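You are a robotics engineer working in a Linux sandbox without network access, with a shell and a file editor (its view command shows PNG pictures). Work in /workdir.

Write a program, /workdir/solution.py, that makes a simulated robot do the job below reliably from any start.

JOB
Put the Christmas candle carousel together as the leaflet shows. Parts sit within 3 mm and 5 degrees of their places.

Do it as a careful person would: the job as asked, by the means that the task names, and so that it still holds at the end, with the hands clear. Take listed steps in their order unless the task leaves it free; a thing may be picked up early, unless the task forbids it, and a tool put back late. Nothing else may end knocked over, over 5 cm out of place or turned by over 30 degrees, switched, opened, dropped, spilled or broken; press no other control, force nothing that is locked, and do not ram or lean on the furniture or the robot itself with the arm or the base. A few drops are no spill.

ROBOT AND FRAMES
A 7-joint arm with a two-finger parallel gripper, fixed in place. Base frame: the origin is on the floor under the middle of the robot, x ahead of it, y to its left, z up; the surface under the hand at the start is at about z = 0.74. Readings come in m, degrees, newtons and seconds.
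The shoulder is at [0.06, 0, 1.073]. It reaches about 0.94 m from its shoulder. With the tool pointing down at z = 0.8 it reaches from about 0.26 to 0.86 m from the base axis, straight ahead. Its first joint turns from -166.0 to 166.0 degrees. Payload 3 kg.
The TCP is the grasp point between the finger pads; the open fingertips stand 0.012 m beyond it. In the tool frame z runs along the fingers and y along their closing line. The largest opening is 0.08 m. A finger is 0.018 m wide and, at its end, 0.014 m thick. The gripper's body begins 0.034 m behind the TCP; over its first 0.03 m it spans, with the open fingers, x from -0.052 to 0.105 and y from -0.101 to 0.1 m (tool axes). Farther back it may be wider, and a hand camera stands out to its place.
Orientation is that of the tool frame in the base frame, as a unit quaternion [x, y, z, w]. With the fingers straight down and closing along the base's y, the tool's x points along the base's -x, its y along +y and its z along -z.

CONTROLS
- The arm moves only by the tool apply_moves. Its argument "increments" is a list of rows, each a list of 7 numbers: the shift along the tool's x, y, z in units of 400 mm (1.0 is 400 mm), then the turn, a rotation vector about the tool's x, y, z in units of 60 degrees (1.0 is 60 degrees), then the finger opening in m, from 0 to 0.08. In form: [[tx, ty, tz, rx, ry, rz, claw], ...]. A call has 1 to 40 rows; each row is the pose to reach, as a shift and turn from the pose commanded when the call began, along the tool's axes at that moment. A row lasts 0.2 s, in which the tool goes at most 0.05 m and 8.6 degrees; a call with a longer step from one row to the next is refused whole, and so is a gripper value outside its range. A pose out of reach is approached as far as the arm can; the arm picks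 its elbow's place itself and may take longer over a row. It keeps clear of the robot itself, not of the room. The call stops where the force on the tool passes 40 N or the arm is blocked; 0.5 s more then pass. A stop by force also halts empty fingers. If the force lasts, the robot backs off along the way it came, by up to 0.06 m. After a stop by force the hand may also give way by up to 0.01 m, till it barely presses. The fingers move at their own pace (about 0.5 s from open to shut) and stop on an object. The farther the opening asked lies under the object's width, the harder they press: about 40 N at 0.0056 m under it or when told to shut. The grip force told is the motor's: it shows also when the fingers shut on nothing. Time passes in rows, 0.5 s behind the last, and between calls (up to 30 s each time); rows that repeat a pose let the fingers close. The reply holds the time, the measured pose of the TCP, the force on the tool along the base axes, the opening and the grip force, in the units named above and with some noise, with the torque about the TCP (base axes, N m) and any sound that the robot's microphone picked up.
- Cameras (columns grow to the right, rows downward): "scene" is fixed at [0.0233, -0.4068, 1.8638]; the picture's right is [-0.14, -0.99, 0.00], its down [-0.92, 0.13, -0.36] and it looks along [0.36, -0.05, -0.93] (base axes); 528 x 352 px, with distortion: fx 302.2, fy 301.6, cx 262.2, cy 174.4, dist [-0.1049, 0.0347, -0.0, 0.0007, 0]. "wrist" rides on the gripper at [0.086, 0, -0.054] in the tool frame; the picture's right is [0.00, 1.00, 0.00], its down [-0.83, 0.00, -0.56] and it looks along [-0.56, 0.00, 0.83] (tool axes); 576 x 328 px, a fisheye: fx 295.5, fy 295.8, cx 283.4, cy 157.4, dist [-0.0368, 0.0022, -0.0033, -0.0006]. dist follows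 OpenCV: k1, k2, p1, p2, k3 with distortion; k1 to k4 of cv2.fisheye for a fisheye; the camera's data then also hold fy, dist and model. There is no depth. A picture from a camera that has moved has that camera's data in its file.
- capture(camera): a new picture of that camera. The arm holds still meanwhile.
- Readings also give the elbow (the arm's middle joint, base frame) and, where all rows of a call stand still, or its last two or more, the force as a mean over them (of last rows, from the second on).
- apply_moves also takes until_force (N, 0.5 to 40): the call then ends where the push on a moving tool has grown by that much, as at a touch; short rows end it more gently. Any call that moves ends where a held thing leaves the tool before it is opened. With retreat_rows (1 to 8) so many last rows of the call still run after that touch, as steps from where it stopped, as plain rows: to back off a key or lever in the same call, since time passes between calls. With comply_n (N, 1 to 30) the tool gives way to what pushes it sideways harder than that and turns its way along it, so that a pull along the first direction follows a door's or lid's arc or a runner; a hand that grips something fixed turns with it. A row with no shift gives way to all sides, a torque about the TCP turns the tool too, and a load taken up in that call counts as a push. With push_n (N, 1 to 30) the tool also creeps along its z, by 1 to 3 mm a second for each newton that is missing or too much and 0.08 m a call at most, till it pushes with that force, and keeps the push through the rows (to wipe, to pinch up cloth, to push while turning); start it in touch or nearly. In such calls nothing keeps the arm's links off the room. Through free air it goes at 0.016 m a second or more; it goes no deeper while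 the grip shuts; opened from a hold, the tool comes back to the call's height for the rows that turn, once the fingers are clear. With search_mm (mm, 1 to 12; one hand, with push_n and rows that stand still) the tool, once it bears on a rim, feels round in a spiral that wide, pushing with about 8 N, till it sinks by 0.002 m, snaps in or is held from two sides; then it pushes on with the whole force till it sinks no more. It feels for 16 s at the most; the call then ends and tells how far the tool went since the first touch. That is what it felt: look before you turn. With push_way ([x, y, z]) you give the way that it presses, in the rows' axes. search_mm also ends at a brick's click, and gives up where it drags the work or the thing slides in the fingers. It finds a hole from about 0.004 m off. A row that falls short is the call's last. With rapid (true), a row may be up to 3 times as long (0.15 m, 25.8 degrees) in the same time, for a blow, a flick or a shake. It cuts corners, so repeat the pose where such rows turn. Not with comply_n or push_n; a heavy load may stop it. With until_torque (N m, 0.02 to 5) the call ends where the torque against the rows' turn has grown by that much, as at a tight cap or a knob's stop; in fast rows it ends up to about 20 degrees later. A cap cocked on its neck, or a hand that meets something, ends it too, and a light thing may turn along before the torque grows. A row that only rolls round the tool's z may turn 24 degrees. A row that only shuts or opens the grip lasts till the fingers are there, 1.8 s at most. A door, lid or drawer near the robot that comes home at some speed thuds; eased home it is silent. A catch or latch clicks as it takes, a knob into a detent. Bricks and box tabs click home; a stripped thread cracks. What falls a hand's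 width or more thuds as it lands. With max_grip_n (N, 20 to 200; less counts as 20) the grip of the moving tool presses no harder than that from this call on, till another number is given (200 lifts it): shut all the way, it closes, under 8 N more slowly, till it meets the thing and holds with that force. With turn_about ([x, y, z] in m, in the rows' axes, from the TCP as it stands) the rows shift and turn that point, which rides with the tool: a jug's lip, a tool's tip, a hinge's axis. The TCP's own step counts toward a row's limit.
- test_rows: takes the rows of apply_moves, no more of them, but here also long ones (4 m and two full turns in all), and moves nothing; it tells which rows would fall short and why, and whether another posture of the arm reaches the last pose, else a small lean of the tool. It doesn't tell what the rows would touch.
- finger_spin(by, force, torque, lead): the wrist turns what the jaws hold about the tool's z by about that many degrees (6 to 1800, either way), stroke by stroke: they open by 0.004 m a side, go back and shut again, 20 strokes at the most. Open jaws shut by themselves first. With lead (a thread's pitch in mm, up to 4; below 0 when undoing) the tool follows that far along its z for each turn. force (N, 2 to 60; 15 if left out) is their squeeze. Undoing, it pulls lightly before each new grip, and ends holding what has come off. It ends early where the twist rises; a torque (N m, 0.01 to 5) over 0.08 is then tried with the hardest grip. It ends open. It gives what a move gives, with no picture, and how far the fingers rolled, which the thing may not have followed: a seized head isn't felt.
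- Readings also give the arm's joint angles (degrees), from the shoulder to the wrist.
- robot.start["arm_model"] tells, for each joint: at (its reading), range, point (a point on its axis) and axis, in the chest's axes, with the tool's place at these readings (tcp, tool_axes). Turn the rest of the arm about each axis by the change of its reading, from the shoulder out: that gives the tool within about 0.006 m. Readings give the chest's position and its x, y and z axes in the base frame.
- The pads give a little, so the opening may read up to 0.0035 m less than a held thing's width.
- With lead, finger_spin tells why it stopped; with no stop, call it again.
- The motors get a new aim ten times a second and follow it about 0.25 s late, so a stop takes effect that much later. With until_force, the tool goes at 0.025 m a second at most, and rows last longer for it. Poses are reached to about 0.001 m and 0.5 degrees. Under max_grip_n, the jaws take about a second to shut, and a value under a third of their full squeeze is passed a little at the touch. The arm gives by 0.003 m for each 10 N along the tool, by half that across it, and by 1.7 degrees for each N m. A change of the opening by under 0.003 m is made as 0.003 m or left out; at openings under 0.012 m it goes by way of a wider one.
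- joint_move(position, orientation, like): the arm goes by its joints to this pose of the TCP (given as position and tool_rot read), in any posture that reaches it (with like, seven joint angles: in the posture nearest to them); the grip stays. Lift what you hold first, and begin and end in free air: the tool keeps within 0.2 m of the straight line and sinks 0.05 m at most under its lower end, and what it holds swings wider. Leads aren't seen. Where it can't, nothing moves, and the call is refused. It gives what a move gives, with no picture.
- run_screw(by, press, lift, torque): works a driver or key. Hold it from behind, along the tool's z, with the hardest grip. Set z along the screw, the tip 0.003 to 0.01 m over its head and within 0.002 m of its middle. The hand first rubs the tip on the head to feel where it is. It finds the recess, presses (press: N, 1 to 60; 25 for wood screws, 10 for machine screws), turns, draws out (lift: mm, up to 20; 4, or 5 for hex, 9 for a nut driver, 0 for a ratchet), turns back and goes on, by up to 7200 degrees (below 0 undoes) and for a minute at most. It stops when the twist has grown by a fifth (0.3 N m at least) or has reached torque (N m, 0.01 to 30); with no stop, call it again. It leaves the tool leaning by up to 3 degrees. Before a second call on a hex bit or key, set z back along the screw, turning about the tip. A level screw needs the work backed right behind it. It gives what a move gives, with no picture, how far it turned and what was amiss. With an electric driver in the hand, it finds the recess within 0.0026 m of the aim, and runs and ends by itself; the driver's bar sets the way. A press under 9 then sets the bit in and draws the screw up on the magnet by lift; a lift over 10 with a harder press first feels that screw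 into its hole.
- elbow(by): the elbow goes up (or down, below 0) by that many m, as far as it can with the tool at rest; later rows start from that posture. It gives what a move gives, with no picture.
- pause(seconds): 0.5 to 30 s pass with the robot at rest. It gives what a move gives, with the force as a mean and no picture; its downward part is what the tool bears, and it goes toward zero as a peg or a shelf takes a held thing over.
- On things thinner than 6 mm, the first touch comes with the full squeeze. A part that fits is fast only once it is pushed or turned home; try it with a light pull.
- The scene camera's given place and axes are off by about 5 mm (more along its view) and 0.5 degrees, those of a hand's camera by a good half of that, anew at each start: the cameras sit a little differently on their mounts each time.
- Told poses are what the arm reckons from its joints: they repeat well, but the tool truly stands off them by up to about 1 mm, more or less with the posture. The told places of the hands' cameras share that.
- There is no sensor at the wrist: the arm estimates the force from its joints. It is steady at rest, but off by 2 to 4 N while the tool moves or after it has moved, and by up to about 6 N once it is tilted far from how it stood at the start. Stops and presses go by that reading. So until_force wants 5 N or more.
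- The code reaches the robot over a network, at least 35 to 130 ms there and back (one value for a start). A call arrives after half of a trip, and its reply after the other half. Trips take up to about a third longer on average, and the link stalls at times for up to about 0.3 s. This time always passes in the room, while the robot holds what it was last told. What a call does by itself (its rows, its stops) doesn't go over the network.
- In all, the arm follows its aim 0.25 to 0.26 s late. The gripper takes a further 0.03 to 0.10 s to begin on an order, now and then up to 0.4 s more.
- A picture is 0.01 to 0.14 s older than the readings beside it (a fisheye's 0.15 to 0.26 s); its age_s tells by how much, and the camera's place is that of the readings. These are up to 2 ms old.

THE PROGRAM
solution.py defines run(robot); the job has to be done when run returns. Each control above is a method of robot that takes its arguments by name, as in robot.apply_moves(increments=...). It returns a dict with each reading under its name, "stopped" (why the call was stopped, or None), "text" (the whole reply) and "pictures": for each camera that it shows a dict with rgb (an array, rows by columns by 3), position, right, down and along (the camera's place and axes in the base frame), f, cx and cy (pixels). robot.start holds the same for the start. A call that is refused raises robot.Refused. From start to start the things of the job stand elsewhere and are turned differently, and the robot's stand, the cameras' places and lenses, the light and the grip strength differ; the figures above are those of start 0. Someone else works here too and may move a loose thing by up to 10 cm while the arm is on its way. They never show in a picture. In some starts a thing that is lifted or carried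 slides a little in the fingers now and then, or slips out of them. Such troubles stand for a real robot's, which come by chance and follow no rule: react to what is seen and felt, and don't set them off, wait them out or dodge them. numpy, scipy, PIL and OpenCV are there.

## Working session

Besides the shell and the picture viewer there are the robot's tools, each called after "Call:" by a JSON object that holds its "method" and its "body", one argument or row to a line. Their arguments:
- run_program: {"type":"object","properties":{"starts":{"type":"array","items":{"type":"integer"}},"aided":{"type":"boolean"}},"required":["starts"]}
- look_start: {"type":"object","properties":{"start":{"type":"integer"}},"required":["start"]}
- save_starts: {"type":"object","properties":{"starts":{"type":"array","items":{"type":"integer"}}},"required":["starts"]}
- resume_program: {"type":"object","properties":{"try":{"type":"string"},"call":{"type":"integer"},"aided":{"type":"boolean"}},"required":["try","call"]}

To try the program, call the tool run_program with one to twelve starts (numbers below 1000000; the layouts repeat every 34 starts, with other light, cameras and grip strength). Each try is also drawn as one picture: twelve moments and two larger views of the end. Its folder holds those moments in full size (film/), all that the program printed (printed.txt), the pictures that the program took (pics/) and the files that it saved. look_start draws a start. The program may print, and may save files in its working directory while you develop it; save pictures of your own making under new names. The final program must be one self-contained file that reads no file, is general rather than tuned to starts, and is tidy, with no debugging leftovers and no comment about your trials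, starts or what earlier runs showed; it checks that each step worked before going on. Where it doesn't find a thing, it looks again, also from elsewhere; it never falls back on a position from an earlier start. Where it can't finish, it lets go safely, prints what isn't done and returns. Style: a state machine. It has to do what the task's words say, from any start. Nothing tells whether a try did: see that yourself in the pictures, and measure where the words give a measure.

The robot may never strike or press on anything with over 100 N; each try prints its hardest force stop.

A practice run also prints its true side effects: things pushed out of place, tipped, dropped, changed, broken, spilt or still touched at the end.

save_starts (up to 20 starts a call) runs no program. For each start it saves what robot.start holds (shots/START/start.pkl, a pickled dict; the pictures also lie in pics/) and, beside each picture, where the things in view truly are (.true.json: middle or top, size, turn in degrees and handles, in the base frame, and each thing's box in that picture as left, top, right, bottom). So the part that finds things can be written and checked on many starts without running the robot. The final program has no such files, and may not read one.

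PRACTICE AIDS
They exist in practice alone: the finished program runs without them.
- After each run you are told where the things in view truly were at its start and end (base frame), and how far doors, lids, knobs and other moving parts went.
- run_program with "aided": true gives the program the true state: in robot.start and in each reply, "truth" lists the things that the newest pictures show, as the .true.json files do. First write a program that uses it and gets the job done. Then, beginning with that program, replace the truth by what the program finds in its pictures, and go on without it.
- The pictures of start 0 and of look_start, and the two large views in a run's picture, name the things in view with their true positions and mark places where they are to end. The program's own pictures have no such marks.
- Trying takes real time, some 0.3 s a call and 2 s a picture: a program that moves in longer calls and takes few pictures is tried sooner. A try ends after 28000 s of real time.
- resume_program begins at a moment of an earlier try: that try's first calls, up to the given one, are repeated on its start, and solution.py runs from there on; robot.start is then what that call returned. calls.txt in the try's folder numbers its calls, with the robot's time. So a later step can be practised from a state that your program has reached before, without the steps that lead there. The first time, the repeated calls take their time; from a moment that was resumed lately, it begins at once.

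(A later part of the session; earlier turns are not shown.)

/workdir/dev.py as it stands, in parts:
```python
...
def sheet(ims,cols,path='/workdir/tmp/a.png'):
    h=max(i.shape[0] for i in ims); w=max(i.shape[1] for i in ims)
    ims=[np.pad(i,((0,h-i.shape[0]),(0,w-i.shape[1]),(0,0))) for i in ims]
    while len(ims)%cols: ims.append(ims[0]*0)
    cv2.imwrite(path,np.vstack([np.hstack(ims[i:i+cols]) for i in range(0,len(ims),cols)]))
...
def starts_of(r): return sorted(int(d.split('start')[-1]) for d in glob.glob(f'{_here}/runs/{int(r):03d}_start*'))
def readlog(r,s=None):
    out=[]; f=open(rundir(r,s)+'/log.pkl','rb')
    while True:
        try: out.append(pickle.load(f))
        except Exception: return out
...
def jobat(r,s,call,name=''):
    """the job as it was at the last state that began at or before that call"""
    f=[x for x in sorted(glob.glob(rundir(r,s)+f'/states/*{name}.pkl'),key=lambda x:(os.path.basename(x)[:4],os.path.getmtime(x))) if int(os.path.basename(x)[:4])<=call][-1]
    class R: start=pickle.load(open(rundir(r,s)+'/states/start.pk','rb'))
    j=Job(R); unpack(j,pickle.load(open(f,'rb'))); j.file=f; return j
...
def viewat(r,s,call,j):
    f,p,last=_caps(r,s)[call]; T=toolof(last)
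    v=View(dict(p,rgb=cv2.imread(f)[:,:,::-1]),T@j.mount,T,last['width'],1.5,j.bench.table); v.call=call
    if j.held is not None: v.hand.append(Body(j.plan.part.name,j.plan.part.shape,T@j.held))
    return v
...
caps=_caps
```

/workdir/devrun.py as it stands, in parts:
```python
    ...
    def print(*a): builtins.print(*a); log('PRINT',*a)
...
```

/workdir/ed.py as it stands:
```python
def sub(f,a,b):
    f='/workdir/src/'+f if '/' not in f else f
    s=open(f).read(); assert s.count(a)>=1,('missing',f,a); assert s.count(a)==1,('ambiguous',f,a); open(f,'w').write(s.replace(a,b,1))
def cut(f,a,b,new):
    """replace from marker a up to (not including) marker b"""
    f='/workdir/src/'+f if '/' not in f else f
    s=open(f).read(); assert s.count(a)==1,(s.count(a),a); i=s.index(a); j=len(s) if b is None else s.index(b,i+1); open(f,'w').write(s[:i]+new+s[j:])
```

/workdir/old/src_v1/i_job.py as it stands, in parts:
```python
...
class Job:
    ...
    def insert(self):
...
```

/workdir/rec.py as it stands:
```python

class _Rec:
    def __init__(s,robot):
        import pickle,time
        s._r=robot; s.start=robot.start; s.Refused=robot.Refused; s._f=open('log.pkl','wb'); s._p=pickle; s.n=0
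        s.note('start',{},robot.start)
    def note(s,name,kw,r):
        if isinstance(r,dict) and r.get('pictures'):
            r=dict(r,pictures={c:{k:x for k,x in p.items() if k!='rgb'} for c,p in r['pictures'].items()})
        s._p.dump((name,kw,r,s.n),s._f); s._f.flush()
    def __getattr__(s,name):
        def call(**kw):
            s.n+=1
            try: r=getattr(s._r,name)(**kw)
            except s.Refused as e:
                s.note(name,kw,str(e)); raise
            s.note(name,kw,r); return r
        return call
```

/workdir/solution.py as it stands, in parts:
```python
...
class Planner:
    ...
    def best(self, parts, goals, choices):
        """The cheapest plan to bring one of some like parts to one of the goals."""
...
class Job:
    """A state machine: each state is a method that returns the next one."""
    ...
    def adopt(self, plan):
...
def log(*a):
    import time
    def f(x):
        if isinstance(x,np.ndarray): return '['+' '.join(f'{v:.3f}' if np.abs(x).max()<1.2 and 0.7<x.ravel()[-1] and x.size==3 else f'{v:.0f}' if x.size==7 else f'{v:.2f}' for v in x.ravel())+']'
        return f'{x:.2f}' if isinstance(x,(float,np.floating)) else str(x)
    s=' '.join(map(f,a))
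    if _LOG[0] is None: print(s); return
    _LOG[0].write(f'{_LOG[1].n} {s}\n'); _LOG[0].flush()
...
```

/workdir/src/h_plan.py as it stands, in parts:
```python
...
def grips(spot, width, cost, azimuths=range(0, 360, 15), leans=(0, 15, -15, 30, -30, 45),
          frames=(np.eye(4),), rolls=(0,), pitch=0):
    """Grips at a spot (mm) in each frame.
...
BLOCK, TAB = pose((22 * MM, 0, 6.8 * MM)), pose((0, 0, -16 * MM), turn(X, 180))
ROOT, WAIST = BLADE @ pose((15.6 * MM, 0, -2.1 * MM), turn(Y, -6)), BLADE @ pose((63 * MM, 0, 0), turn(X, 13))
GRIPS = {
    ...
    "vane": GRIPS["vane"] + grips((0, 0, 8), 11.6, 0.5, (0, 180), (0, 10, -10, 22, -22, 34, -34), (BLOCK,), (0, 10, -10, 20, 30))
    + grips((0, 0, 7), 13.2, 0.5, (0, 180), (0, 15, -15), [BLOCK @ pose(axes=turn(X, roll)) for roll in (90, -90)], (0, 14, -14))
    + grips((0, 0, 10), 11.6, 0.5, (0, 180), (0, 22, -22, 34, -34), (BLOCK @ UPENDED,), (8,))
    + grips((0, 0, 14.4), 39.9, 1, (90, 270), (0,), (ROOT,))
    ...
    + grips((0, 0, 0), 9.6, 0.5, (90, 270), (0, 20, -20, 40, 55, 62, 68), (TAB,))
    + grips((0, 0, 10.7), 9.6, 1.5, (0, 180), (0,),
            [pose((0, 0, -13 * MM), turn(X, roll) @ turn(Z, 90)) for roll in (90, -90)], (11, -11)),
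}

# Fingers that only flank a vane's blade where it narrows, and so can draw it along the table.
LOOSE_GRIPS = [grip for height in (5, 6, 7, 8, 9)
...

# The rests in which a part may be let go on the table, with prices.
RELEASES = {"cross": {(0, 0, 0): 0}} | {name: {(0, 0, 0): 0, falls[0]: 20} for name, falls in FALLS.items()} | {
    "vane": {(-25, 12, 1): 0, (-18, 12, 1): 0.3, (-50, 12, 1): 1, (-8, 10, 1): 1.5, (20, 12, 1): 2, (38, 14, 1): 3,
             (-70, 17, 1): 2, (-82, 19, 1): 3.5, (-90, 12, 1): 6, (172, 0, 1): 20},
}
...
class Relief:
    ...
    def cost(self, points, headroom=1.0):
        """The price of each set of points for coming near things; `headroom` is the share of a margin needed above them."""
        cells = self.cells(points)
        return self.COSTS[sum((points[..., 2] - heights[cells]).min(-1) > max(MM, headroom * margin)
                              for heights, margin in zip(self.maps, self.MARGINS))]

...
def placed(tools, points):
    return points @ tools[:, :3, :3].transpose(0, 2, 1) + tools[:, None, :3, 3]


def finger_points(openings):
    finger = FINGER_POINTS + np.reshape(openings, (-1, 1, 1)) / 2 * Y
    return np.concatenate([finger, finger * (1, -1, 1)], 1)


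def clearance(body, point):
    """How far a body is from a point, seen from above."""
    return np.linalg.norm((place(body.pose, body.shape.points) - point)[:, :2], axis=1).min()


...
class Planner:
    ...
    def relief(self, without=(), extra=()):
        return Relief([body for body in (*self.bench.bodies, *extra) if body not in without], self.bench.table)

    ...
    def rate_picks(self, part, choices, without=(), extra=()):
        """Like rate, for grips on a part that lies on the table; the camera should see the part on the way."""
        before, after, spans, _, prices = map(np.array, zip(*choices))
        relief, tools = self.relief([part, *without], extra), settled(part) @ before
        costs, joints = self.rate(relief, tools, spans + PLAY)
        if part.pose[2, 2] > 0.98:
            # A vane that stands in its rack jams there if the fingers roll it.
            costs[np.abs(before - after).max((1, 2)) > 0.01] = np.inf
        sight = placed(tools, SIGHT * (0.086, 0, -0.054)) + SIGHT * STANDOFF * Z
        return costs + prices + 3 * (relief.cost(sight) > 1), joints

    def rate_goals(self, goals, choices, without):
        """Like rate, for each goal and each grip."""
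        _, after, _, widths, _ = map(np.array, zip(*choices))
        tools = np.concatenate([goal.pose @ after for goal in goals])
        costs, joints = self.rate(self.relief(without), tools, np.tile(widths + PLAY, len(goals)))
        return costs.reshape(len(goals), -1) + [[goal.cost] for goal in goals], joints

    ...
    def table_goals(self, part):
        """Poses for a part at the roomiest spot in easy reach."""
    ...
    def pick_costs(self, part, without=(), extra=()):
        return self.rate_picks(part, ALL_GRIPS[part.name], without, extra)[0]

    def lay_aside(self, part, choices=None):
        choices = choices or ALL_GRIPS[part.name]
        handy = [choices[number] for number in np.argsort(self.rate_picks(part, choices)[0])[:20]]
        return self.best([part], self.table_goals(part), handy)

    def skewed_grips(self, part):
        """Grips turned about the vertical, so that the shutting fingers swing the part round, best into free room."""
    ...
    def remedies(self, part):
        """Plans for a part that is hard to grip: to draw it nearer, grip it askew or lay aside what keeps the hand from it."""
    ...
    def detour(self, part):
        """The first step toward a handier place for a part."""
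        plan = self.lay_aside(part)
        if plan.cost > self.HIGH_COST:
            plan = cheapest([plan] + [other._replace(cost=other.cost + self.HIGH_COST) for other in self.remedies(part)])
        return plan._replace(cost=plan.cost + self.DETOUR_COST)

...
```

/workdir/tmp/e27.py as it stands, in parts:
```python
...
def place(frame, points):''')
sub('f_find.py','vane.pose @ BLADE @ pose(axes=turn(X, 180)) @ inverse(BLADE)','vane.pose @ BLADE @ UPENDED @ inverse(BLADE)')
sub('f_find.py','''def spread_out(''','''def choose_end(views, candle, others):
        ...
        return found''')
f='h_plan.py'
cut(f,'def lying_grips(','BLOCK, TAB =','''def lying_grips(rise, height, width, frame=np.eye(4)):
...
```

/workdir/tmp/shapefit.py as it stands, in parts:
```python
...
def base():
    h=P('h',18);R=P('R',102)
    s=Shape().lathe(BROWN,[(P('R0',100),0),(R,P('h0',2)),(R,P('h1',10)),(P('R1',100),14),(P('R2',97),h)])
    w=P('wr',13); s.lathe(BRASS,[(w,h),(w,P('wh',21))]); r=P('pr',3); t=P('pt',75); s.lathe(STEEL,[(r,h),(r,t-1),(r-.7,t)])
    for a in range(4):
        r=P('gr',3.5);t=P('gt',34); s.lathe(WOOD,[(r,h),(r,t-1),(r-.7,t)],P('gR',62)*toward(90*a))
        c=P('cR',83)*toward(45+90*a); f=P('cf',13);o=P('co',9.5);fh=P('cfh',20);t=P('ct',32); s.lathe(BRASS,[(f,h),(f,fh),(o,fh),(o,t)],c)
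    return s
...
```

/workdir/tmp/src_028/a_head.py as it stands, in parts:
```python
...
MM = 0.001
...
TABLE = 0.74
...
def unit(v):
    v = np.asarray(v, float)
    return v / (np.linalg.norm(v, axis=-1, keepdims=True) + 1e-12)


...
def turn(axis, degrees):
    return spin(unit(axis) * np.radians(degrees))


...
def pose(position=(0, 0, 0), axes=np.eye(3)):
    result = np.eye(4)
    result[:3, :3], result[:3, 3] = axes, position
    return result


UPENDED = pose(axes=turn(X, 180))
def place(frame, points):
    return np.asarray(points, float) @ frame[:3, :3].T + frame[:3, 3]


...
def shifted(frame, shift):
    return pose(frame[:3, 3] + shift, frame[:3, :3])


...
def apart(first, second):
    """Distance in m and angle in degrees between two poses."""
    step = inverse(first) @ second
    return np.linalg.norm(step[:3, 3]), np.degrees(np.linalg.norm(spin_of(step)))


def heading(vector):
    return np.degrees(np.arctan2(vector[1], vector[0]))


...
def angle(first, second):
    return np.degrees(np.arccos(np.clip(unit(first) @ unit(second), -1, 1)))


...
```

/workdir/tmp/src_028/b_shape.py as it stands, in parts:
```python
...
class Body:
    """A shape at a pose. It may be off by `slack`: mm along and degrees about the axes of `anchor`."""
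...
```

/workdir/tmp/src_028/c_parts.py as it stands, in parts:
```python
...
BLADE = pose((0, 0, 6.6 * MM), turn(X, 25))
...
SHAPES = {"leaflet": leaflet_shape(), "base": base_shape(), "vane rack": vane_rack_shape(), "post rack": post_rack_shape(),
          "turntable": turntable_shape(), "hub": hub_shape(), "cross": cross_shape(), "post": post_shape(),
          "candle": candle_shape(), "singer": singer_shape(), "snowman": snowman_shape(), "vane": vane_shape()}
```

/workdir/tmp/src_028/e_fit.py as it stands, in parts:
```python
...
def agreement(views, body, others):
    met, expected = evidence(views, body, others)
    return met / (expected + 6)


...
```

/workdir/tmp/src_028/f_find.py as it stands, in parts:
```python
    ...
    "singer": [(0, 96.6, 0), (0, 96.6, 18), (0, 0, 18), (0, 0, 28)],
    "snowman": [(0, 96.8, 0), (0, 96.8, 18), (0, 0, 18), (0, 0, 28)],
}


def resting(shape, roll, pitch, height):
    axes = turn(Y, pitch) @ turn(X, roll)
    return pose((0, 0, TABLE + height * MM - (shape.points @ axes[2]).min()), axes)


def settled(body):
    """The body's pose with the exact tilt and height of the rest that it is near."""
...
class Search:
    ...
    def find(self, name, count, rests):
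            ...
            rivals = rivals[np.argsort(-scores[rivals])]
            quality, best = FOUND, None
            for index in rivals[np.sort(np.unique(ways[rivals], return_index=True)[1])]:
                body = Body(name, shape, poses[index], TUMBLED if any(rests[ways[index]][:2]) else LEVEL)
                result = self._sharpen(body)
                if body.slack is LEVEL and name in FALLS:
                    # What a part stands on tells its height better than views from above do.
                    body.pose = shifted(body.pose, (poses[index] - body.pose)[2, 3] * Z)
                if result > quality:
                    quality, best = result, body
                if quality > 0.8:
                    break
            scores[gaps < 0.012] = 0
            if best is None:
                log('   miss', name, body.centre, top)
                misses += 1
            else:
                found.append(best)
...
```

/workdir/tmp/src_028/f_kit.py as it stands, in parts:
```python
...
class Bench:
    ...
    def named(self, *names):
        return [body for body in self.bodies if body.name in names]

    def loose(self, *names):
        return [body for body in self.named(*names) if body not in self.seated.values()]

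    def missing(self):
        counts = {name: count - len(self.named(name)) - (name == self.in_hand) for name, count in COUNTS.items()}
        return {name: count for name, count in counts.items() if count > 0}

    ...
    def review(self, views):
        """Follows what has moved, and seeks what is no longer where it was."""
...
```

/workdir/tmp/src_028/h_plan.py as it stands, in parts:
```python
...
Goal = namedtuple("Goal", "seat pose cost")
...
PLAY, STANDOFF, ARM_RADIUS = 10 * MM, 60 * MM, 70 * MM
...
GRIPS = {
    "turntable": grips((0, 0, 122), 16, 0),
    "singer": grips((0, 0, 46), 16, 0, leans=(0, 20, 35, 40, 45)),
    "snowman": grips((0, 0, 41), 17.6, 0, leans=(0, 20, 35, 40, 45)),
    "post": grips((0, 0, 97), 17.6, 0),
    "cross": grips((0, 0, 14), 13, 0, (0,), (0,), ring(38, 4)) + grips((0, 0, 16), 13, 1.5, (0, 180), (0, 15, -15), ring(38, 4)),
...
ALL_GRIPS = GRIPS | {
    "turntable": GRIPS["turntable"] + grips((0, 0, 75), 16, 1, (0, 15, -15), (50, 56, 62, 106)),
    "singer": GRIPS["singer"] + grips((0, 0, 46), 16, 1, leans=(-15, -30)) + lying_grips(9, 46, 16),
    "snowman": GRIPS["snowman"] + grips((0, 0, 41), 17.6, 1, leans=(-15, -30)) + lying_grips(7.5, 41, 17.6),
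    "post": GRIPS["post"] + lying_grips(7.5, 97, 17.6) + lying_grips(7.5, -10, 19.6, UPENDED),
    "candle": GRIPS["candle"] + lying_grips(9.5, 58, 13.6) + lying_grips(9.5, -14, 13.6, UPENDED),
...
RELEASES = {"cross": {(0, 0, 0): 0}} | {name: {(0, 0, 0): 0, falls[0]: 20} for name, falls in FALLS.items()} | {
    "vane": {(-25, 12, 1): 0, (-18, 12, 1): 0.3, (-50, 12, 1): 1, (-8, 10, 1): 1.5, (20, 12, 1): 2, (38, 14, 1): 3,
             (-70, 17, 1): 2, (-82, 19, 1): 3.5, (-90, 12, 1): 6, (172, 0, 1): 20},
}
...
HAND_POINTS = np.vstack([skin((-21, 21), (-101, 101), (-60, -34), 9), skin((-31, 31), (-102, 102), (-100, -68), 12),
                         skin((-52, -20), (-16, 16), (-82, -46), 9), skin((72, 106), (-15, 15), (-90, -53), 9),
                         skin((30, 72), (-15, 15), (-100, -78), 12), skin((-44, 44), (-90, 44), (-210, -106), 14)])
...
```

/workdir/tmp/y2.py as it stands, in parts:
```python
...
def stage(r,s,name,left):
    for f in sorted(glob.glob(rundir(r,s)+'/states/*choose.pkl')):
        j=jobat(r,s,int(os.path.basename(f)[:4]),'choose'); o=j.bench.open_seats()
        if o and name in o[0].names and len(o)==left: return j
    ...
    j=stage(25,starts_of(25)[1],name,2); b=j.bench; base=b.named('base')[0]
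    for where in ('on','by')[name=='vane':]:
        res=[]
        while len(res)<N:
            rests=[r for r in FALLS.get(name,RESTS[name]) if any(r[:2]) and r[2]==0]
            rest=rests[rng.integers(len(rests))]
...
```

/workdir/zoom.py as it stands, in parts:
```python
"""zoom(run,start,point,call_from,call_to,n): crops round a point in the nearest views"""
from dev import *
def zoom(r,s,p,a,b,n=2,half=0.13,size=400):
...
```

```bash
cd /workdir && python3 - <<'E'
from ed import *
sub('h_plan.py','''        if part.pose[2, 2] > 0.98:
            # A vane that stands in its rack jams there if the fingers roll it.''','''        if part.pose[2, 2] > 0.95:
            # A vane that stands in a slot jams there if the fingers roll it.''')
sub('f_find.py','''                if result > quality:
''','''                twin = any(other.name == name and np.linalg.norm(other.centre - body.centre) < 0.01 for other in self.known)
                if result > quality and not twin:
''')
E
ls runs/028_start110 | head -20; ./nt.sh 28 110 535 600 | grep -v "hold\|lower\|locate base\|locate turntable\|confirm hub" | cut -c1-130 | head -24; python3 - <<'E'
import sys; sys.path.insert(0,'/workdir')
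from dev import *
seen={}
for it in readlog(28,110):
    rep=it[2]
    if isinstance(rep,dict) and 'truth' in rep and it[3]>546:
        for t in rep['truth']:
            if 'vane' in t['name'] and 'rack' not in t['name'] or 'base' in t['name'] or 'leaflet' in t['name']: seen[t['name']]=(it[3],{k:v for k,v in t.items() if k not in('name','box','handles')})
for k,v in seen.items(): print(k,str(v)[:170])
E
```

```text
calls.txt
film
film.png
log.pkl
notes.txt
pics
printed.txt
solution.py
states
537 locate vane [0.34 -0.23 -0.70] [0.89 -0.09 -0.58] 0.73
538 grasp 11.50 [-0.44 0.19 0.63] [-0.29 0.23 0.46] [-0.84 -0.20 2.59]
544 DROP vane [0.476 -0.052 0.996] r 0.04
546 PRINT carry: dropped
547 PRINT recover: the vane has left the fingers
556 locate hub [0.27 1.17 -0.65] [-1.50 0.47 1.03] 0.91
556 locate hub [0.00 -0.00 0.00] [-0.01 0.01 -0.04] 0.91
556 confirm vane [0.37 -0.14 -0.28] [-1.76 2.47 -0.68] 0.82 0.82 False
556 confirm vane [0.45 -0.43 -0.39] [1.69 2.23 -0.64] 0.81 0.82 False
556 missing {'vane': 1}
556    miss vane [0.504 -0.059 0.759] 1.02
556    miss vane [0.485 -0.068 0.768] 1.02
556    miss vane [0.486 -0.066 0.781] 1.00
556    miss vane [0.487 -0.085 0.753] 0.99
556    miss vane [0.504 -0.059 0.759] 1.02
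556    miss vane [0.485 -0.068 0.768] 1.02
556    miss vane [0.486 -0.066 0.781] 1.00
556    miss vane [0.487 -0.085 0.753] 0.99
581 locate hub [0.04 0.95 -0.22] [-1.84 0.29 -0.85] 0.87
581 locate hub [-0.00 0.00 0.00] [0.00 -0.01 0.02] 0.88
581 confirm vane [0.05 0.33 -0.38] [-0.29 2.31 -0.35] 0.85 0.86 False
581 confirm vane [0.40 -0.51 -2.30] [1.53 -0.22 0.21] 0.81 0.78 False
581 missing {'vane': 4}
581 PLAN vane [0.744 0.252 0.748] 3.28 seat [22.00 0.00 13.80] lean -9.99 roll 19.32 [19 65 -9 55 39 72 103] [-8 -6 0 136 6 57 42]
carousel base (884, {'centre': [0.49, -0.019, 0.777], 'size': [0.204, 0.204, 0.075], 'yaw': -97.0, 'tilt': 0, 'foot_top_z': [0.74, 0.815]})
fan vane (884, {'centre': [0.426, -0.024, 0.921], 'size': [0.105, 0.039, 0.033], 'yaw': -174.0, 'tilt': 2, 'foot_top_z': [0.904, 0.938]})
```

```bash
cd /workdir && python3 - <<'E'
import sys; sys.path.insert(0,'/workdir')
from zoom import *
sheet(zoom(28,110,(0.49,-0.06,0.79),550,582,3,0.11,380),3)
E
```

```text
(no output)
```

View /workdir/tmp/a.png

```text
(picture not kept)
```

```bash
cd /workdir && python3 - <<'E'
from ed import *
sub('f_find.py','''    "snowman": [(0, 96.8, 0), (0, 96.8, 18), (0, 0, 18), (0, 0, 28)],
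''','''    "snowman": [(0, 96.8, 0), (0, 96.8, 18), (0, 0, 18), (0, 0, 28)],
    "vane": [(89, -11, 19), (-89, -11, 19), (-38, 9, 19), (172, 0, 19)],
''')
E
python3 - <<'E' 2>&1 | grep -v "^locate\|^confirm" | cut -c1-190
import sys; sys.path.insert(0,'/workdir')
from dev import *
for a,z in ((548,556),(557,581)):
    j=jobat(28,110,546,'recover'); j.held=j.bench.in_hand=None
    V=[viewat(28,110,c,j) for c in caps(28,110) if a<=c<=z]; t=time.time()
    j.bench.review(V); print(len(V),round(time.time()-t),j.bench.missing())
    p=j.bench.bodies[-1]; print(p.name,p.centre,Rotation.from_matrix(p.pose[:3,:3]).as_euler('xyz',True).round(),agreement(V,p,j.bench.bodies))
    if not j.bench.missing():
        pl=j.planner.detour(p); print(pl.cost,(pl.grip.after[:3,3]/MM).round(),apart(pl.grip.before,pl.grip.after),(p.pose@pl.grip.before)[:3,2])
E
```

```text
missing {'vane': 1}
   miss vane [0.504 -0.059 0.759] 1.02
   miss vane [0.485 -0.068 0.768] 1.02
   miss vane [0.486 -0.066 0.781] 1.00
   miss vane [0.487 -0.085 0.753] 0.99
   miss vane [0.504 -0.059 0.759] 1.02
   miss vane [0.485 -0.068 0.768] 1.02
   miss vane [0.486 -0.066 0.781] 1.00
   miss vane [0.487 -0.085 0.753] 0.99
2 9 {}
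vane [ 0.4883 -0.0756  0.7576] [  67.  -23. -157.] 0.537885274868899
inf [22.  0. 14.] (np.float64(0.0), np.float64(0.0)) [ 0.2142 -0.9085 -0.3588]
missing {'vane': 1}
   miss vane [0.483 -0.069 0.773] 1.03
   miss vane [0.488 -0.082 0.762] 1.00
   miss vane [0.476 -0.082 0.763] 0.99
   miss vane [0.431 -0.068 0.762] 0.97
   miss vane [0.483 -0.068 0.772] 1.03
   miss vane [0.488 -0.081 0.762] 1.00
   miss vane [0.476 -0.082 0.763] 0.99
   miss vane [0.431 -0.068 0.762] 0.97
8 17 {}
vane [ 0.4898 -0.0802  0.7749] [-106.  -10.   24.] 0.6605357425907891
inf [22.  0. 14.] (np.float64(0.0), np.float64(0.0)) [ 0.3436 -0.9002  0.2675]
```

```bash
cd /workdir && sed -i "s/for where in ('on','by')\[name=='vane':\]:/for where in ('on','by'):/; s/FALLS.get(name,RESTS\[name\])/RESTS[name]+FALLS[name]/" tmp/y2.py && (timeout 500 python3 tmp/y2.py 30 vane 2>&1 | tail -40 > tmp/o1.txt & timeout 500 python3 tmp/y2.py 30 singer candle post 2>&1 | tail -8 > tmp/o2.txt; wait); cat tmp/o1.txt tmp/o2.txt
```

```text
   (172, 0, 0) [-34.  36.  33.] r 50 yaw vs radial 42
   (-89, -11, 0) [ 29. -62.  22.] r 69 yaw vs radial -82
   (-89, -11, 0) [-68. -18.  22.] r 70 yaw vs radial -90
   (89, -11, 0) [-23. -95.  22.] r 97 yaw vs radial 117
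   (89, -11, 0) [  13. -109.   22.] r 110 yaw vs radial 131
   (-38, 9, 0) [ 57. -42.  33.] r 70 yaw vs radial -127
   (-38, 9, 0) [ 69. 105.  33.] r 126 yaw vs radial 148
   (-89, -11, 0) [104. -14.  22.] r 105 yaw vs radial -150
   (89, -11, 0) [ 97. -31.  22.] r 102 yaw vs radial 124
   (172, 0, 0) [-87.  82.  33.] r 119 yaw vs radial 150
   (89, -11, 0) [ 38. -78.  22.] r 87 yaw vs radial -101
   (172, 0, 0) [ -6. 102.  33.] r 102 yaw vs radial -124
   (89, -11, 0) [-87. -41.  22.] r 96 yaw vs radial -119
   (-89, -11, 0) [74. 34. 22.] r 82 yaw vs radial -95
   (-38, 9, 0) [-37.  60.  33.] r 71 yaw vs radial 97
   (172, 0, 0) [-110.   -5.   33.] r 110 yaw vs radial -128
   (172, 0, 0) [111.  70.  33.] r 131 yaw vs radial -151
   (172, 0, 0) [-81.  63.  33.] r 103 yaw vs radial 148
   (172, 0, 0) [52. 45. 33.] r 69 yaw vs radial -78
   (89, -11, 0) [-135.  -18.   22.] r 136 yaw vs radial 169
   (172, 0, 0) [52. 73. 33.] r 90 yaw vs radial 115
   (172, 0, 0) [-92.   1.  33.] r 92 yaw vs radial 120
   (-38, 9, 0) [101.  73.  33.] r 124 yaw vs radial -151
vane on finite 0.16666666666666666 median inf
   (-89, -11, 0) [ 12. 179.   4.] r 179 yaw vs radial -117
   (89, -11, 0) [ 64. 111.   4.] r 128 yaw vs radial -111
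   (89, -11, 0) [  22. -121.    4.] r 123 yaw vs radial -47
   (172, 0, 0) [  6. 191.  15.] r 191 yaw vs radial -111
   (-89, -11, 0) [ 62. 154.   4.] r 167 yaw vs radial -59
   (-89, -11, 0) [186. 129.   4.] r 226 yaw vs radial -153
   (-89, -11, 0) [-167.   11.    4.] r 167 yaw vs radial 138
   (172, 0, 0) [155. 167.  15.] r 228 yaw vs radial -152
   (89, -11, 0) [ 48. 169.   4.] r 175 yaw vs radial -130
   (172, 0, 0) [126. 107.  15.] r 165 yaw vs radial 122
   (-89, -11, 0) [143.  21.   4.] r 144 yaw vs radial 122
   (-89, -11, 0) [-111.   52.    4.] r 123 yaw vs radial -49
   (-38, 9, 0) [-100.   61.   15.] r 117 yaw vs radial 90
   (89, -11, 0) [140. -98.   4.] r 171 yaw vs radial -76
   (89, -11, 0) [  38. -113.    4.] r 120 yaw vs radial -100
vane by finite 0.5 median inf
singer on finite 0.9 median 28.6
singer by finite 0.9666666666666667 median 45.7
candle on finite 0.7333333333333333 median 29.9
candle by finite 0.8 median 30.2
post on finite 1.0 median 27.5
post by finite 0.7666666666666667 median 28.7
```

```bash
cd /workdir && python3 - <<'E'
from ed import *
sub('f_find.py','''    "vane": [(89, -11, 19), (-89, -11, 19), (-38, 9, 19), (172, 0, 19)],
''','')
sub('h_plan.py','''    + grips((0, 0, 7), 13.2, 0.5, (0, 180), (0, 15, -15), [BLOCK @ pose(axes=turn(X, roll)) for roll in (90, -90)], (0, 14, -14))
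''','''    + grips((0, 0, 7), 13.2, 0.5, (0, 180), (0, 15, -15), FLANKS, (0, 14, -14))
    + grips((0, 0, 9), 13.2, 1, (0, 180), (25, -25, 40, -40, 55), FLANKS)
''')
sub('h_plan.py','''ROOT, WAIST =''','''FLANKS = [BLOCK @ pose(axes=turn(X, roll)) for roll in (90, -90)]
ROOT, WAIST =''')
sub('h_plan.py','(0, 22, -22, 34, -34), (BLOCK @ UPENDED,)','(0, 22, -22, 34, -34, 50), (BLOCK @ UPENDED,)')
sub('h_plan.py','''    + grips((0, 0, 10.7), 9.6, 1.5, (0, 180), (0,),
            [pose((0, 0, -13 * MM), turn(X, roll) @ turn(Z, 90)) for roll in (90, -90)], (11, -11)),
''','''    + grips((0, 0, 10.7), 9.6, 1.5, (0, 180), (0,), FLAT_TABS, (11, -11)),
''')
sub('h_plan.py','''ROOT, WAIST =''','''FLAT_TABS = [pose((0, 0, -13 * MM), turn(X, roll) @ turn(Z, 90)) for roll in (90, -90)]
ROOT, WAIST =''')
E
sed -i "s/for where in ('on','by'):/for where in ('on','by')[name=='vane':]:/; s/RESTS\[name\]+FALLS\[name\]/RESTS[name]+FALLS.get(name,[])/; s/\"yaw vs radial\"/'bearing',round(wrap(heading(p.position-base.position)-heading(base.position))),'yaw'/" tmp/y2.py; timeout 550 python3 tmp/y2.py 40 vane 2>&1 | tail -40
```

```text
   (89, -11, 0) [  82. -119.    4.] r 144 bearing -97 yaw -109
   (89, -11, 0) [-25. 200.   4.] r 201 bearing 55 yaw 166
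   (-89, -11, 0) [ 66. 113.   4.] r 131 bearing 18 yaw -69
   (-89, -11, 0) [147. 150.   4.] r 210 bearing 4 yaw 140
   (-89, -11, 0) [ 77. 213.   4.] r 226 bearing 28 yaw 178
   (172, 0, 0) [ 89. 108.  15.] r 140 bearing 9 yaw -120
   (172, 0, 0) [-123.   79.   15.] r 147 bearing 105 yaw 28
   (172, 0, 0) [ 37. 127.  15.] r 132 bearing 32 yaw 17
   (172, 0, 0) [ 46. 141.  15.] r 148 bearing 30 yaw -48
   (89, -11, 0) [  34. -118.    4.] r 122 bearing -116 yaw 28
   (172, 0, 0) [109. 175.  15.] r 206 bearing 16 yaw -142
   (172, 0, 0) [-136.    6.   15.] r 136 bearing 136 yaw 50
   (89, -11, 0) [ 63. 111.   4.] r 127 bearing 19 yaw 113
   (89, -11, 0) [  84. -117.    4.] r 144 bearing -96 yaw -101
   (-89, -11, 0) [  5. 134.   4.] r 134 bearing 46 yaw 18
   (-38, 9, 0) [204.  50.  15.] r 210 bearing -28 yaw 179
   (172, 0, 0) [103. 179.  15.] r 207 bearing 18 yaw -176
   (89, -11, 0) [184.  78.   4.] r 200 bearing -19 yaw -147
   (89, -11, 0) [122.  67.   4.] r 139 bearing -13 yaw -19
   (89, -11, 0) [105. 191.   4.] r 217 bearing 19 yaw -178
vane by finite 0.5 median inf
```

```bash
cd /workdir && python3 - <<'E'
from ed import *
cut('h_plan.py','# Fingers that only flank','# The rests in which','''# Grips that only draw a vane along the table: they flank its blade where it narrows, or pinch it where it stands on edge.
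LOOSE_GRIPS = [grip for height in range(5, 11) for grip in grips(
    (0, 0, height), 30.5, height / 2, (0, 180), (0, 18, -18, 30, -30, 40, -40, 50), (WAIST, WAIST @ pose(axes=turn(X, 150))))]
LOOSE_GRIPS += [grip._replace(span=16 * MM) for roll in (90, -90) for grip in grips(
    (0, 0, 12), 2, 4, (0, 180), (0, 25, -25, 45), (BLADE @ pose(82 * MM * X, turn(X, roll - 25)),))]

''')
E
cat inject.py; cat build.py | head -40; timeout 400 python3 tmp/y2.py 40 vane 2>&1 | tail -1
```

```text
def _inject(P):
    """Test harness: lets a carried part fall at a random moment."""
    carry0,rows0,jump0=Job.carry,Arm._rows,Arm.jump; S=dict(left=None,rng=None,done=set())
    def carry(self):
        if S['rng'] is None: S['rng']=np.random.default_rng(int(self.scene.rgb.sum())%100000)
        S['job']=self; key=len(self.bench.seated); S['left']=None
        if key not in S['done']:
            S['done'].add(key)
            if S['rng'].random()<P.get(self.plan.part.name,0): S['left']=S['rng'].integers(1,5)
        return carry0(self)
    def tick(arm):
        if S['left'] is None: return
        if S['job'].held is None or arm.stopped: S['left']=None; return
        S['left']-=1
        if S['left']==0:
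            S['left']=None; log('DROP',S['job'].plan.part.name,arm.tool[:3,3],'r',np.linalg.norm((arm.tool[:3,3]-S['job'].bench.named('base')[0].position)[:2]))
            arm.fingers(arm.opening+0.012,4); arm.fingers(0,4); raise Trouble('dropped')
    def rows(arm,*a,**k): rows0(arm,*a,**k); tick(arm)
    def jump(arm,*a,**k): jump0(arm,*a,**k); tick(arm)
    Job.carry,Arm._rows,Arm.jump=carry,rows,jump
"""python3 build.py [final | resume-state-file]"""
import sys,glob,re
src=''.join(open(f).read() for f in sorted(glob.glob('/workdir/src/[a-y]_*.py')))
arg=sys.argv[1] if len(sys.argv)>1 else None
if arg=='final':
    src=''.join(l for l in src.splitlines(True) if not re.match(r'\s*log\(',l) and '#dev' not in l)
else:
    states=re.findall(r'    def (\w+)\(self\)',src[src.index('    # ---- states'):])
    src+=open('/workdir/rec.py').read()+open('/workdir/devtail.py').read()+f'RESUME={("/workdir/"+arg) if arg else None!r}\nSTATES={states!r}\n'+open('/workdir/devrun.py').read()
open('/workdir/solution.py','w').write(src); compile(src,'s','exec'); print(len(src.splitlines()),'lines')
vane by finite 0.525 median 25.7
```

```bash
cd /workdir && python3 - <<'E'
import sys; sys.path.insert(0,'/workdir')
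from dev import *
for rest in ((-38,9,0),(172,0,0),(89,-11,0),(-89,-11,0)):
    f=resting(SHAPES['vane'],*rest); out=[]
    for g in LOOSE_GRIPS:
        t=f@g.before
        if t[2,2]<-0.3:
            low=(place(t,finger_points(g.span+PLAY)[0])[:,2].min()-TABLE)/MM
            if low>1: out.append((round(g.cost,1),round(low,1),round(np.degrees(np.arcsin(t[2,1]))),round(angle(t[:3,2],-Z)),round(g.width/MM)))
    print(rest,len(out),[tuple(map(float,o)) for o in sorted(out)[:7]])
    print('   waist edges z',((place(f@BLADE,np.array([[63,15.8,0],[63,-15.8,0],[82,21,0],[82,-21,0]])*MM)[:,2]-TABLE)/MM).round(1))
E
```

```text
(-38, 9, 0) 79 [(2.5, 1.6, 0.0, 9.0, 30.0), (2.5, 1.6, 0.0, 9.0, 30.0), (2.8, 1.6, 0.0, 9.0, 30.0), (2.8, 1.6, 0.0, 9.0, 30.0), (3.0, 2.6, 0.0, 9.0, 30.0), (3.0, 2.6, 0.0, 9.0, 30.0), (3.3, 1.0, 0.0, 27.0, 30.0)]
   waist edges z [ 6.4 13.4  2.3 11.6]
(172, 0, 0) 42 [(3.0, 1.5, 0.0, 0.0, 30.0), (3.0, 1.5, 0.0, 0.0, 30.0), (3.5, 2.5, 0.0, 0.0, 30.0), (3.5, 2.5, 0.0, 0.0, 30.0), (4.0, 3.5, 0.0, 0.0, 30.0), (4.0, 3.5, 0.0, 0.0, 30.0), (4.3, 1.3, 0.0, 18.0, 30.0)]
   waist edges z [ 2.9 12.1  1.3 13.6]
(89, -11, 0) 8 [(4.0, 17.1, -1.0, 11.0, 2.0), (4.0, 17.1, 1.0, 11.0, 2.0), (4.5, 15.6, -1.0, 36.0, 2.0), (4.5, 15.6, 1.0, 36.0, 2.0), (4.5, 16.8, -1.0, 14.0, 2.0), (4.5, 16.8, 1.0, 14.0, 2.0), (5.7, 15.6, 1.0, 34.0, 2.0)]
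   waist edges z [29.8  1.5 38.1  0.5]
(-89, -11, 0) 8 [(4.0, 17.1, -1.0, 11.0, 2.0), (4.0, 17.1, 1.0, 11.0, 2.0), (4.5, 15.6, -1.0, 36.0, 2.0), (4.5, 15.6, 1.0, 36.0, 2.0), (4.5, 16.7, -1.0, 14.0, 2.0), (4.5, 16.7, 1.0, 14.0, 2.0), (5.7, 15.6, -1.0, 34.0, 2.0)]
   waist edges z [ 1.7 29.6  0.7 37.8]
```

```bash
cd /workdir && python3 - <<'E'
import sys; sys.path.insert(0,'/workdir'); sys.argv=['x','0']
exec(open('/workdir/tmp/y2.py').read())
j=stage(25,starts_of(25)[1],'vane',2); b=j.bench; base=b.named('base')[0]; P=j.planner; print(base.position)
for rest,xy,yaw in (((172,0,0),(-123,79),28),((89,-11,0),(34,-118),28),((172,0,0),(-136,6),50),((-89,-11,0),(5,134),18)):
    pos=place(base.pose,np.array([*xy,0])*MM); fr=pose(axes=turn(Z,yaw+heading(pos-base.position)))@resting(SHAPES['vane'],*rest); fr[:2,3]=pos[:2]
    p=Body('vane',SHAPES['vane'],fr); b.bodies.append(p)
    before,after,widths,_,prices=map(np.array,zip(*LOOSE_GRIPS)); rel=P.relief([p]); tools=settled(p)@before; ok=tools[:,2,2]<-0.3
    f=rel.cost(placed(tools,finger_points(widths+PLAY)),0); h=rel.cost(placed(tools,HAND_POINTS),0.5)
    pc=P.rate_picks(p,LOOSE_GRIPS)[0]
    drawn=shifted(settled(p),0.07*unit(p.pose[:3,0]*(1,1,0))); gc=P.rate_goals([Goal(None,drawn,0.)],LOOSE_GRIPS,[p])[0]
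    print(ok.sum(),(ok&np.isfinite(f)).sum(),(ok&np.isfinite(f+h)).sum(),pc.min(),gc.min(),[(o.name,round(clearance(o,place(drawn,0.07*X)),2)) for o in b.bodies if o is not p and clearance(o,place(drawn,0.07*X))<0.12]); b.bodies.remove(p)
E
```

```text
[0.5312 0.4451 0.7393]
96 42 22 4.770673610436775 0.052194612860736816 [('vane', np.float64(0.06))]
8 8 5 4.0958669990392265 0.05553863886158246 [('post rack', np.float64(0.1))]
96 42 14 4.795010240040472 0.27832158855448075 [('vane', np.float64(0.08))]
98 8 5 inf inf [('vane rack', np.float64(0.09))]
```

```bash
cd /workdir && cat > tmp/y5.py <<'E'
import sys; sys.path.insert(0,'/workdir'); sys.argv=['x','0']
exec(open('/workdir/tmp/y2.py').read())
j=stage(25,starts_of(25)[1],'vane',2); b=j.bench; base=b.named('base')[0]; P=j.planner; print(base.position,heading(base.pose[:3,0]))
for rest,xy,yaw in (((172,0,0),(-123,79),28),((89,-11,0),(34,-118),28),((172,0,0),(-136,6),50),((-89,-11,0),(5,134),18)):
    pos=place(base.pose,np.array([*xy,0])*MM); fr=pose(axes=turn(Z,yaw+heading(pos-base.position)))@resting(SHAPES['vane'],*rest); fr[:2,3]=pos[:2]
    p=Body('vane',SHAPES['vane'],fr); b.bodies.append(p)
    print(P.pick_costs(p).min(),P.pick_costs(p,b.loose(*GRIPS)).min(),P.lay_aside(p).cost,[r.cost for r in P.remedies(p)],P.detour(p).cost); b.bodies.remove(p)
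E
python3 tmp/y5.py; grep -n "yaw" tmp/y2.py | cut -c1-600
```

```text
[0.5312 0.4451 0.7393] -1.8091668635120448
2.604637144915344 2.604637144915344 inf [] inf
0.9774383696074849 0.9774383696074849 inf [] inf
12.465969580653846 12.465969580653846 inf [np.float64(5.62849568180841)] 14.12849568180841
inf inf inf [np.float64(inf), np.float64(inf)] inf
23:            b.bodies.append(p); res.append(j.planner.detour(p).cost); bad=np.isinf(res[-1]) and len(sys.argv)==3 and print("  ",rest,(local(base.pose,p.position)/MM).round(),"r",round(np.hypot(*local(base.pose,p.position)[:2])/MM),'bearing',round(wrap(heading(p.position-base.position)-heading(base.position))),'yaw',round(wrap(heading(p.pose[:3,0 if name=="vane" else 2])-heading(p.position-base.position)))); b.bodies.remove(p)
```

```bash
cd /workdir && cat >> tmp/y5.py <<'E'
    b.bodies.append(p); pc=P.pick_costs(p); idx=[i for i in np.argsort(pc)[:20] if np.isfinite(pc[i])]; G=P.table_goals(p)
    if idx:
        ch=[ALL_GRIPS['vane'][i] for i in idx]; gc=P.rate_goals(G,ch,[p])[0]
        print('  spot',G[0].pose[:3,3])
        for g,c,x in list(zip(ch,gc.min(0),pc[idx]))[:4]:
            low=[]
            for rest in RELEASES['vane']:
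                t=resting(p.shape,*rest)@g.after
                if t[2,2]<-0.3: low.append((rest[0],round((place(t,finger_points(g.width+PLAY)[0])[:,2].min()-TABLE)/MM),round((place(t,HAND_POINTS)[:,2].min()-TABLE)/MM)))
            print('   ',(g.after[:3,3]/MM).round(),round(x,1),c,low)
    b.bodies.remove(p)
E
python3 tmp/y5.py
```

```text
[0.5312 0.4451 0.7393] -1.8091668635120448
2.604637144915344 2.604637144915344 inf [] inf
  spot [0.5835 0.1899 0.7571]
    [22. -0. -3.] 2.6 inf [(172, 0, 20)]
    [22. -0. -3.] 5.5 inf [(172, 0, 1)]
0.9774383696074849 0.9774383696074849 inf [] inf
  spot [0.5835 0.1899 0.7571]
    [22.  7.  7.] 1.0 inf [(38, 10, -29)]
    [22.  9.  7.] 1.6 inf [(38, 11, -32)]
    [22.  9.  7.] 2.8 inf [(38, 12, -39)]
    [22.  9.  7.] 3.8 inf [(38, 12, -39)]
12.465969580653846 12.465969580653846 inf [np.float64(5.62849568180841)] 14.12849568180841
  spot [0.5835 0.1899 0.7571]
    [22. -0. -3.] 12.5 inf [(172, 0, 1)]
inf inf inf [np.float64(inf), np.float64(inf)] inf
```

```bash
cd /workdir && python3 - <<'E'
from ed import *
sub('h_plan.py','(-90, 12, 1): 6, (172, 0, 1): 20},','(-90, 12, 1): 6, (89, -11, 1): 20, (172, 0, 1): 20, (180, 0, 1): 20},')
E
timeout 550 python3 tmp/y2.py 40 vane 2>&1 | tail -18
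```

```text
   (89, -11, 0) [  82. -119.    4.] r 144 bearing -97 yaw -109
   (89, -11, 0) [-25. 200.   4.] r 201 bearing 55 yaw 166
   (-89, -11, 0) [ 66. 113.   4.] r 131 bearing 18 yaw -69
   (-89, -11, 0) [147. 150.   4.] r 210 bearing 4 yaw 140
   (-89, -11, 0) [ 77. 213.   4.] r 226 bearing 28 yaw 178
   (172, 0, 0) [ 89. 108.  15.] r 140 bearing 9 yaw -120
   (172, 0, 0) [ 37. 127.  15.] r 132 bearing 32 yaw 17
   (172, 0, 0) [ 46. 141.  15.] r 148 bearing 30 yaw -48
   (172, 0, 0) [109. 175.  15.] r 206 bearing 16 yaw -142
   (89, -11, 0) [ 63. 111.   4.] r 127 bearing 19 yaw 113
   (89, -11, 0) [  84. -117.    4.] r 144 bearing -96 yaw -101
   (-89, -11, 0) [  5. 134.   4.] r 134 bearing 46 yaw 18
   (-38, 9, 0) [204.  50.  15.] r 210 bearing -28 yaw 179
   (172, 0, 0) [103. 179.  15.] r 207 bearing 18 yaw -176
   (89, -11, 0) [184.  78.   4.] r 200 bearing -19 yaw -147
   (89, -11, 0) [122.  67.   4.] r 139 bearing -13 yaw -19
   (89, -11, 0) [105. 191.   4.] r 217 bearing 19 yaw -178
vane by finite 0.575 median 24.9
```

```bash
cd /workdir && cat > tmp/skewtest.py <<'E'

def _skewtest():
    S=dict(q=None)
    def choose(self):
        P,b=self.planner,self.bench
        if S['q'] is None:
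            S['q']=[(n,k) for n in ('singer','snowman','candle','post') for k in ('lay',54,36,54)]+[('vane',k) for k in ('lay','draw',54,'lay','draw',36)]
            S['rng']=np.random.default_rng(int(self.scene.rgb.sum())%100000)
        P.mishaps.clear()
        while S['q']:
            name,k=S['q'].pop(0); parts=b.loose(name)
            if not parts: continue
            if k=='lay':
                part=min(parts,key=lambda p:P.pick_costs(p).min()); goals=[Goal(None,shifted(g.pose,(0.05 if name=='vane' else 0.012)*Z),0) for g in P.table_goals(part) if g.cost>=6]
                plan=P.best([part],goals,[ALL_GRIPS[name][i] for i in np.flatnonzero(np.isfinite(P.pick_costs(part)))])
            else:
                part=min(parts,key=lambda p:p.pose[2,2])
                if k=='draw': plan=P.best([part],[Goal(None,shifted(settled(part),0.07*unit(part.pose[:3,0]*(1,1,0))),0.0)],LOOSE_GRIPS)
                else:
                    ch=[g for g in P.skewed_grips(part) if abs(apart(g.before,g.after)[1]-k)<3]
                    ch=[g._replace(cost=S['rng'].uniform(0,30)) for g in ch]; plan=P.lay_aside(part,ch)
            log('TEST',name,k,part.centre,Rotation.from_matrix(part.pose[:3,:3]).as_euler('xyz',True).round(),plan.cost,plan.grip.span/MM)
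            if np.isfinite(plan.cost): return self.adopt(plan)
        return self.finish
    Job.choose=choose
_skewtest()
E
cat devrun.py | head -40; python3 build.py && cat tmp/skewtest.py >> solution.py
```

```text
def run(robot):
    import pickle,time,os,traceback,builtins
    global print
    r=_Rec(robot); _LOG[:]=open('notes.txt','w'),r; t0=time.time()
    def print(*a): builtins.print(*a); log('PRINT',*a)
    os.makedirs('states',exist_ok=True)
    if RESUME:
        saved=pickle.load(open(RESUME,'rb')); first0=pickle.load(open(os.path.dirname(RESUME)+'/start.pk','rb')); r.start=dict(robot.start,pictures=first0['pictures'],arm_model=first0['arm_model'])
    pickle.dump(r.start,open('states/start.pk','wb'))
    job=Job(r); first='survey'
    if RESUME: unpack(job,saved); first=RESUME.split('/')[-1].split('_',1)[1][:-4]
    def wrapped(name):
        inner=getattr(job,name)
        def state():
            pickle.dump(pack(job),open(f'states/{r.n:04d}_{name}.pkl','wb'))
            if os.path.exists('/workdir/STOP') or os.path.exists('STOP'): return None
            return inner()
        state.__name__=name
        return state
    for name in STATES: setattr(job,name,wrapped(name))
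    try: job.run(getattr(job,first))
    except Exception: print(traceback.format_exc()[-900:])
    print('seated',len(job.bench.seated),'real',round(time.time()-t0),'cpu',round(time.process_time()))
2157 lines
```

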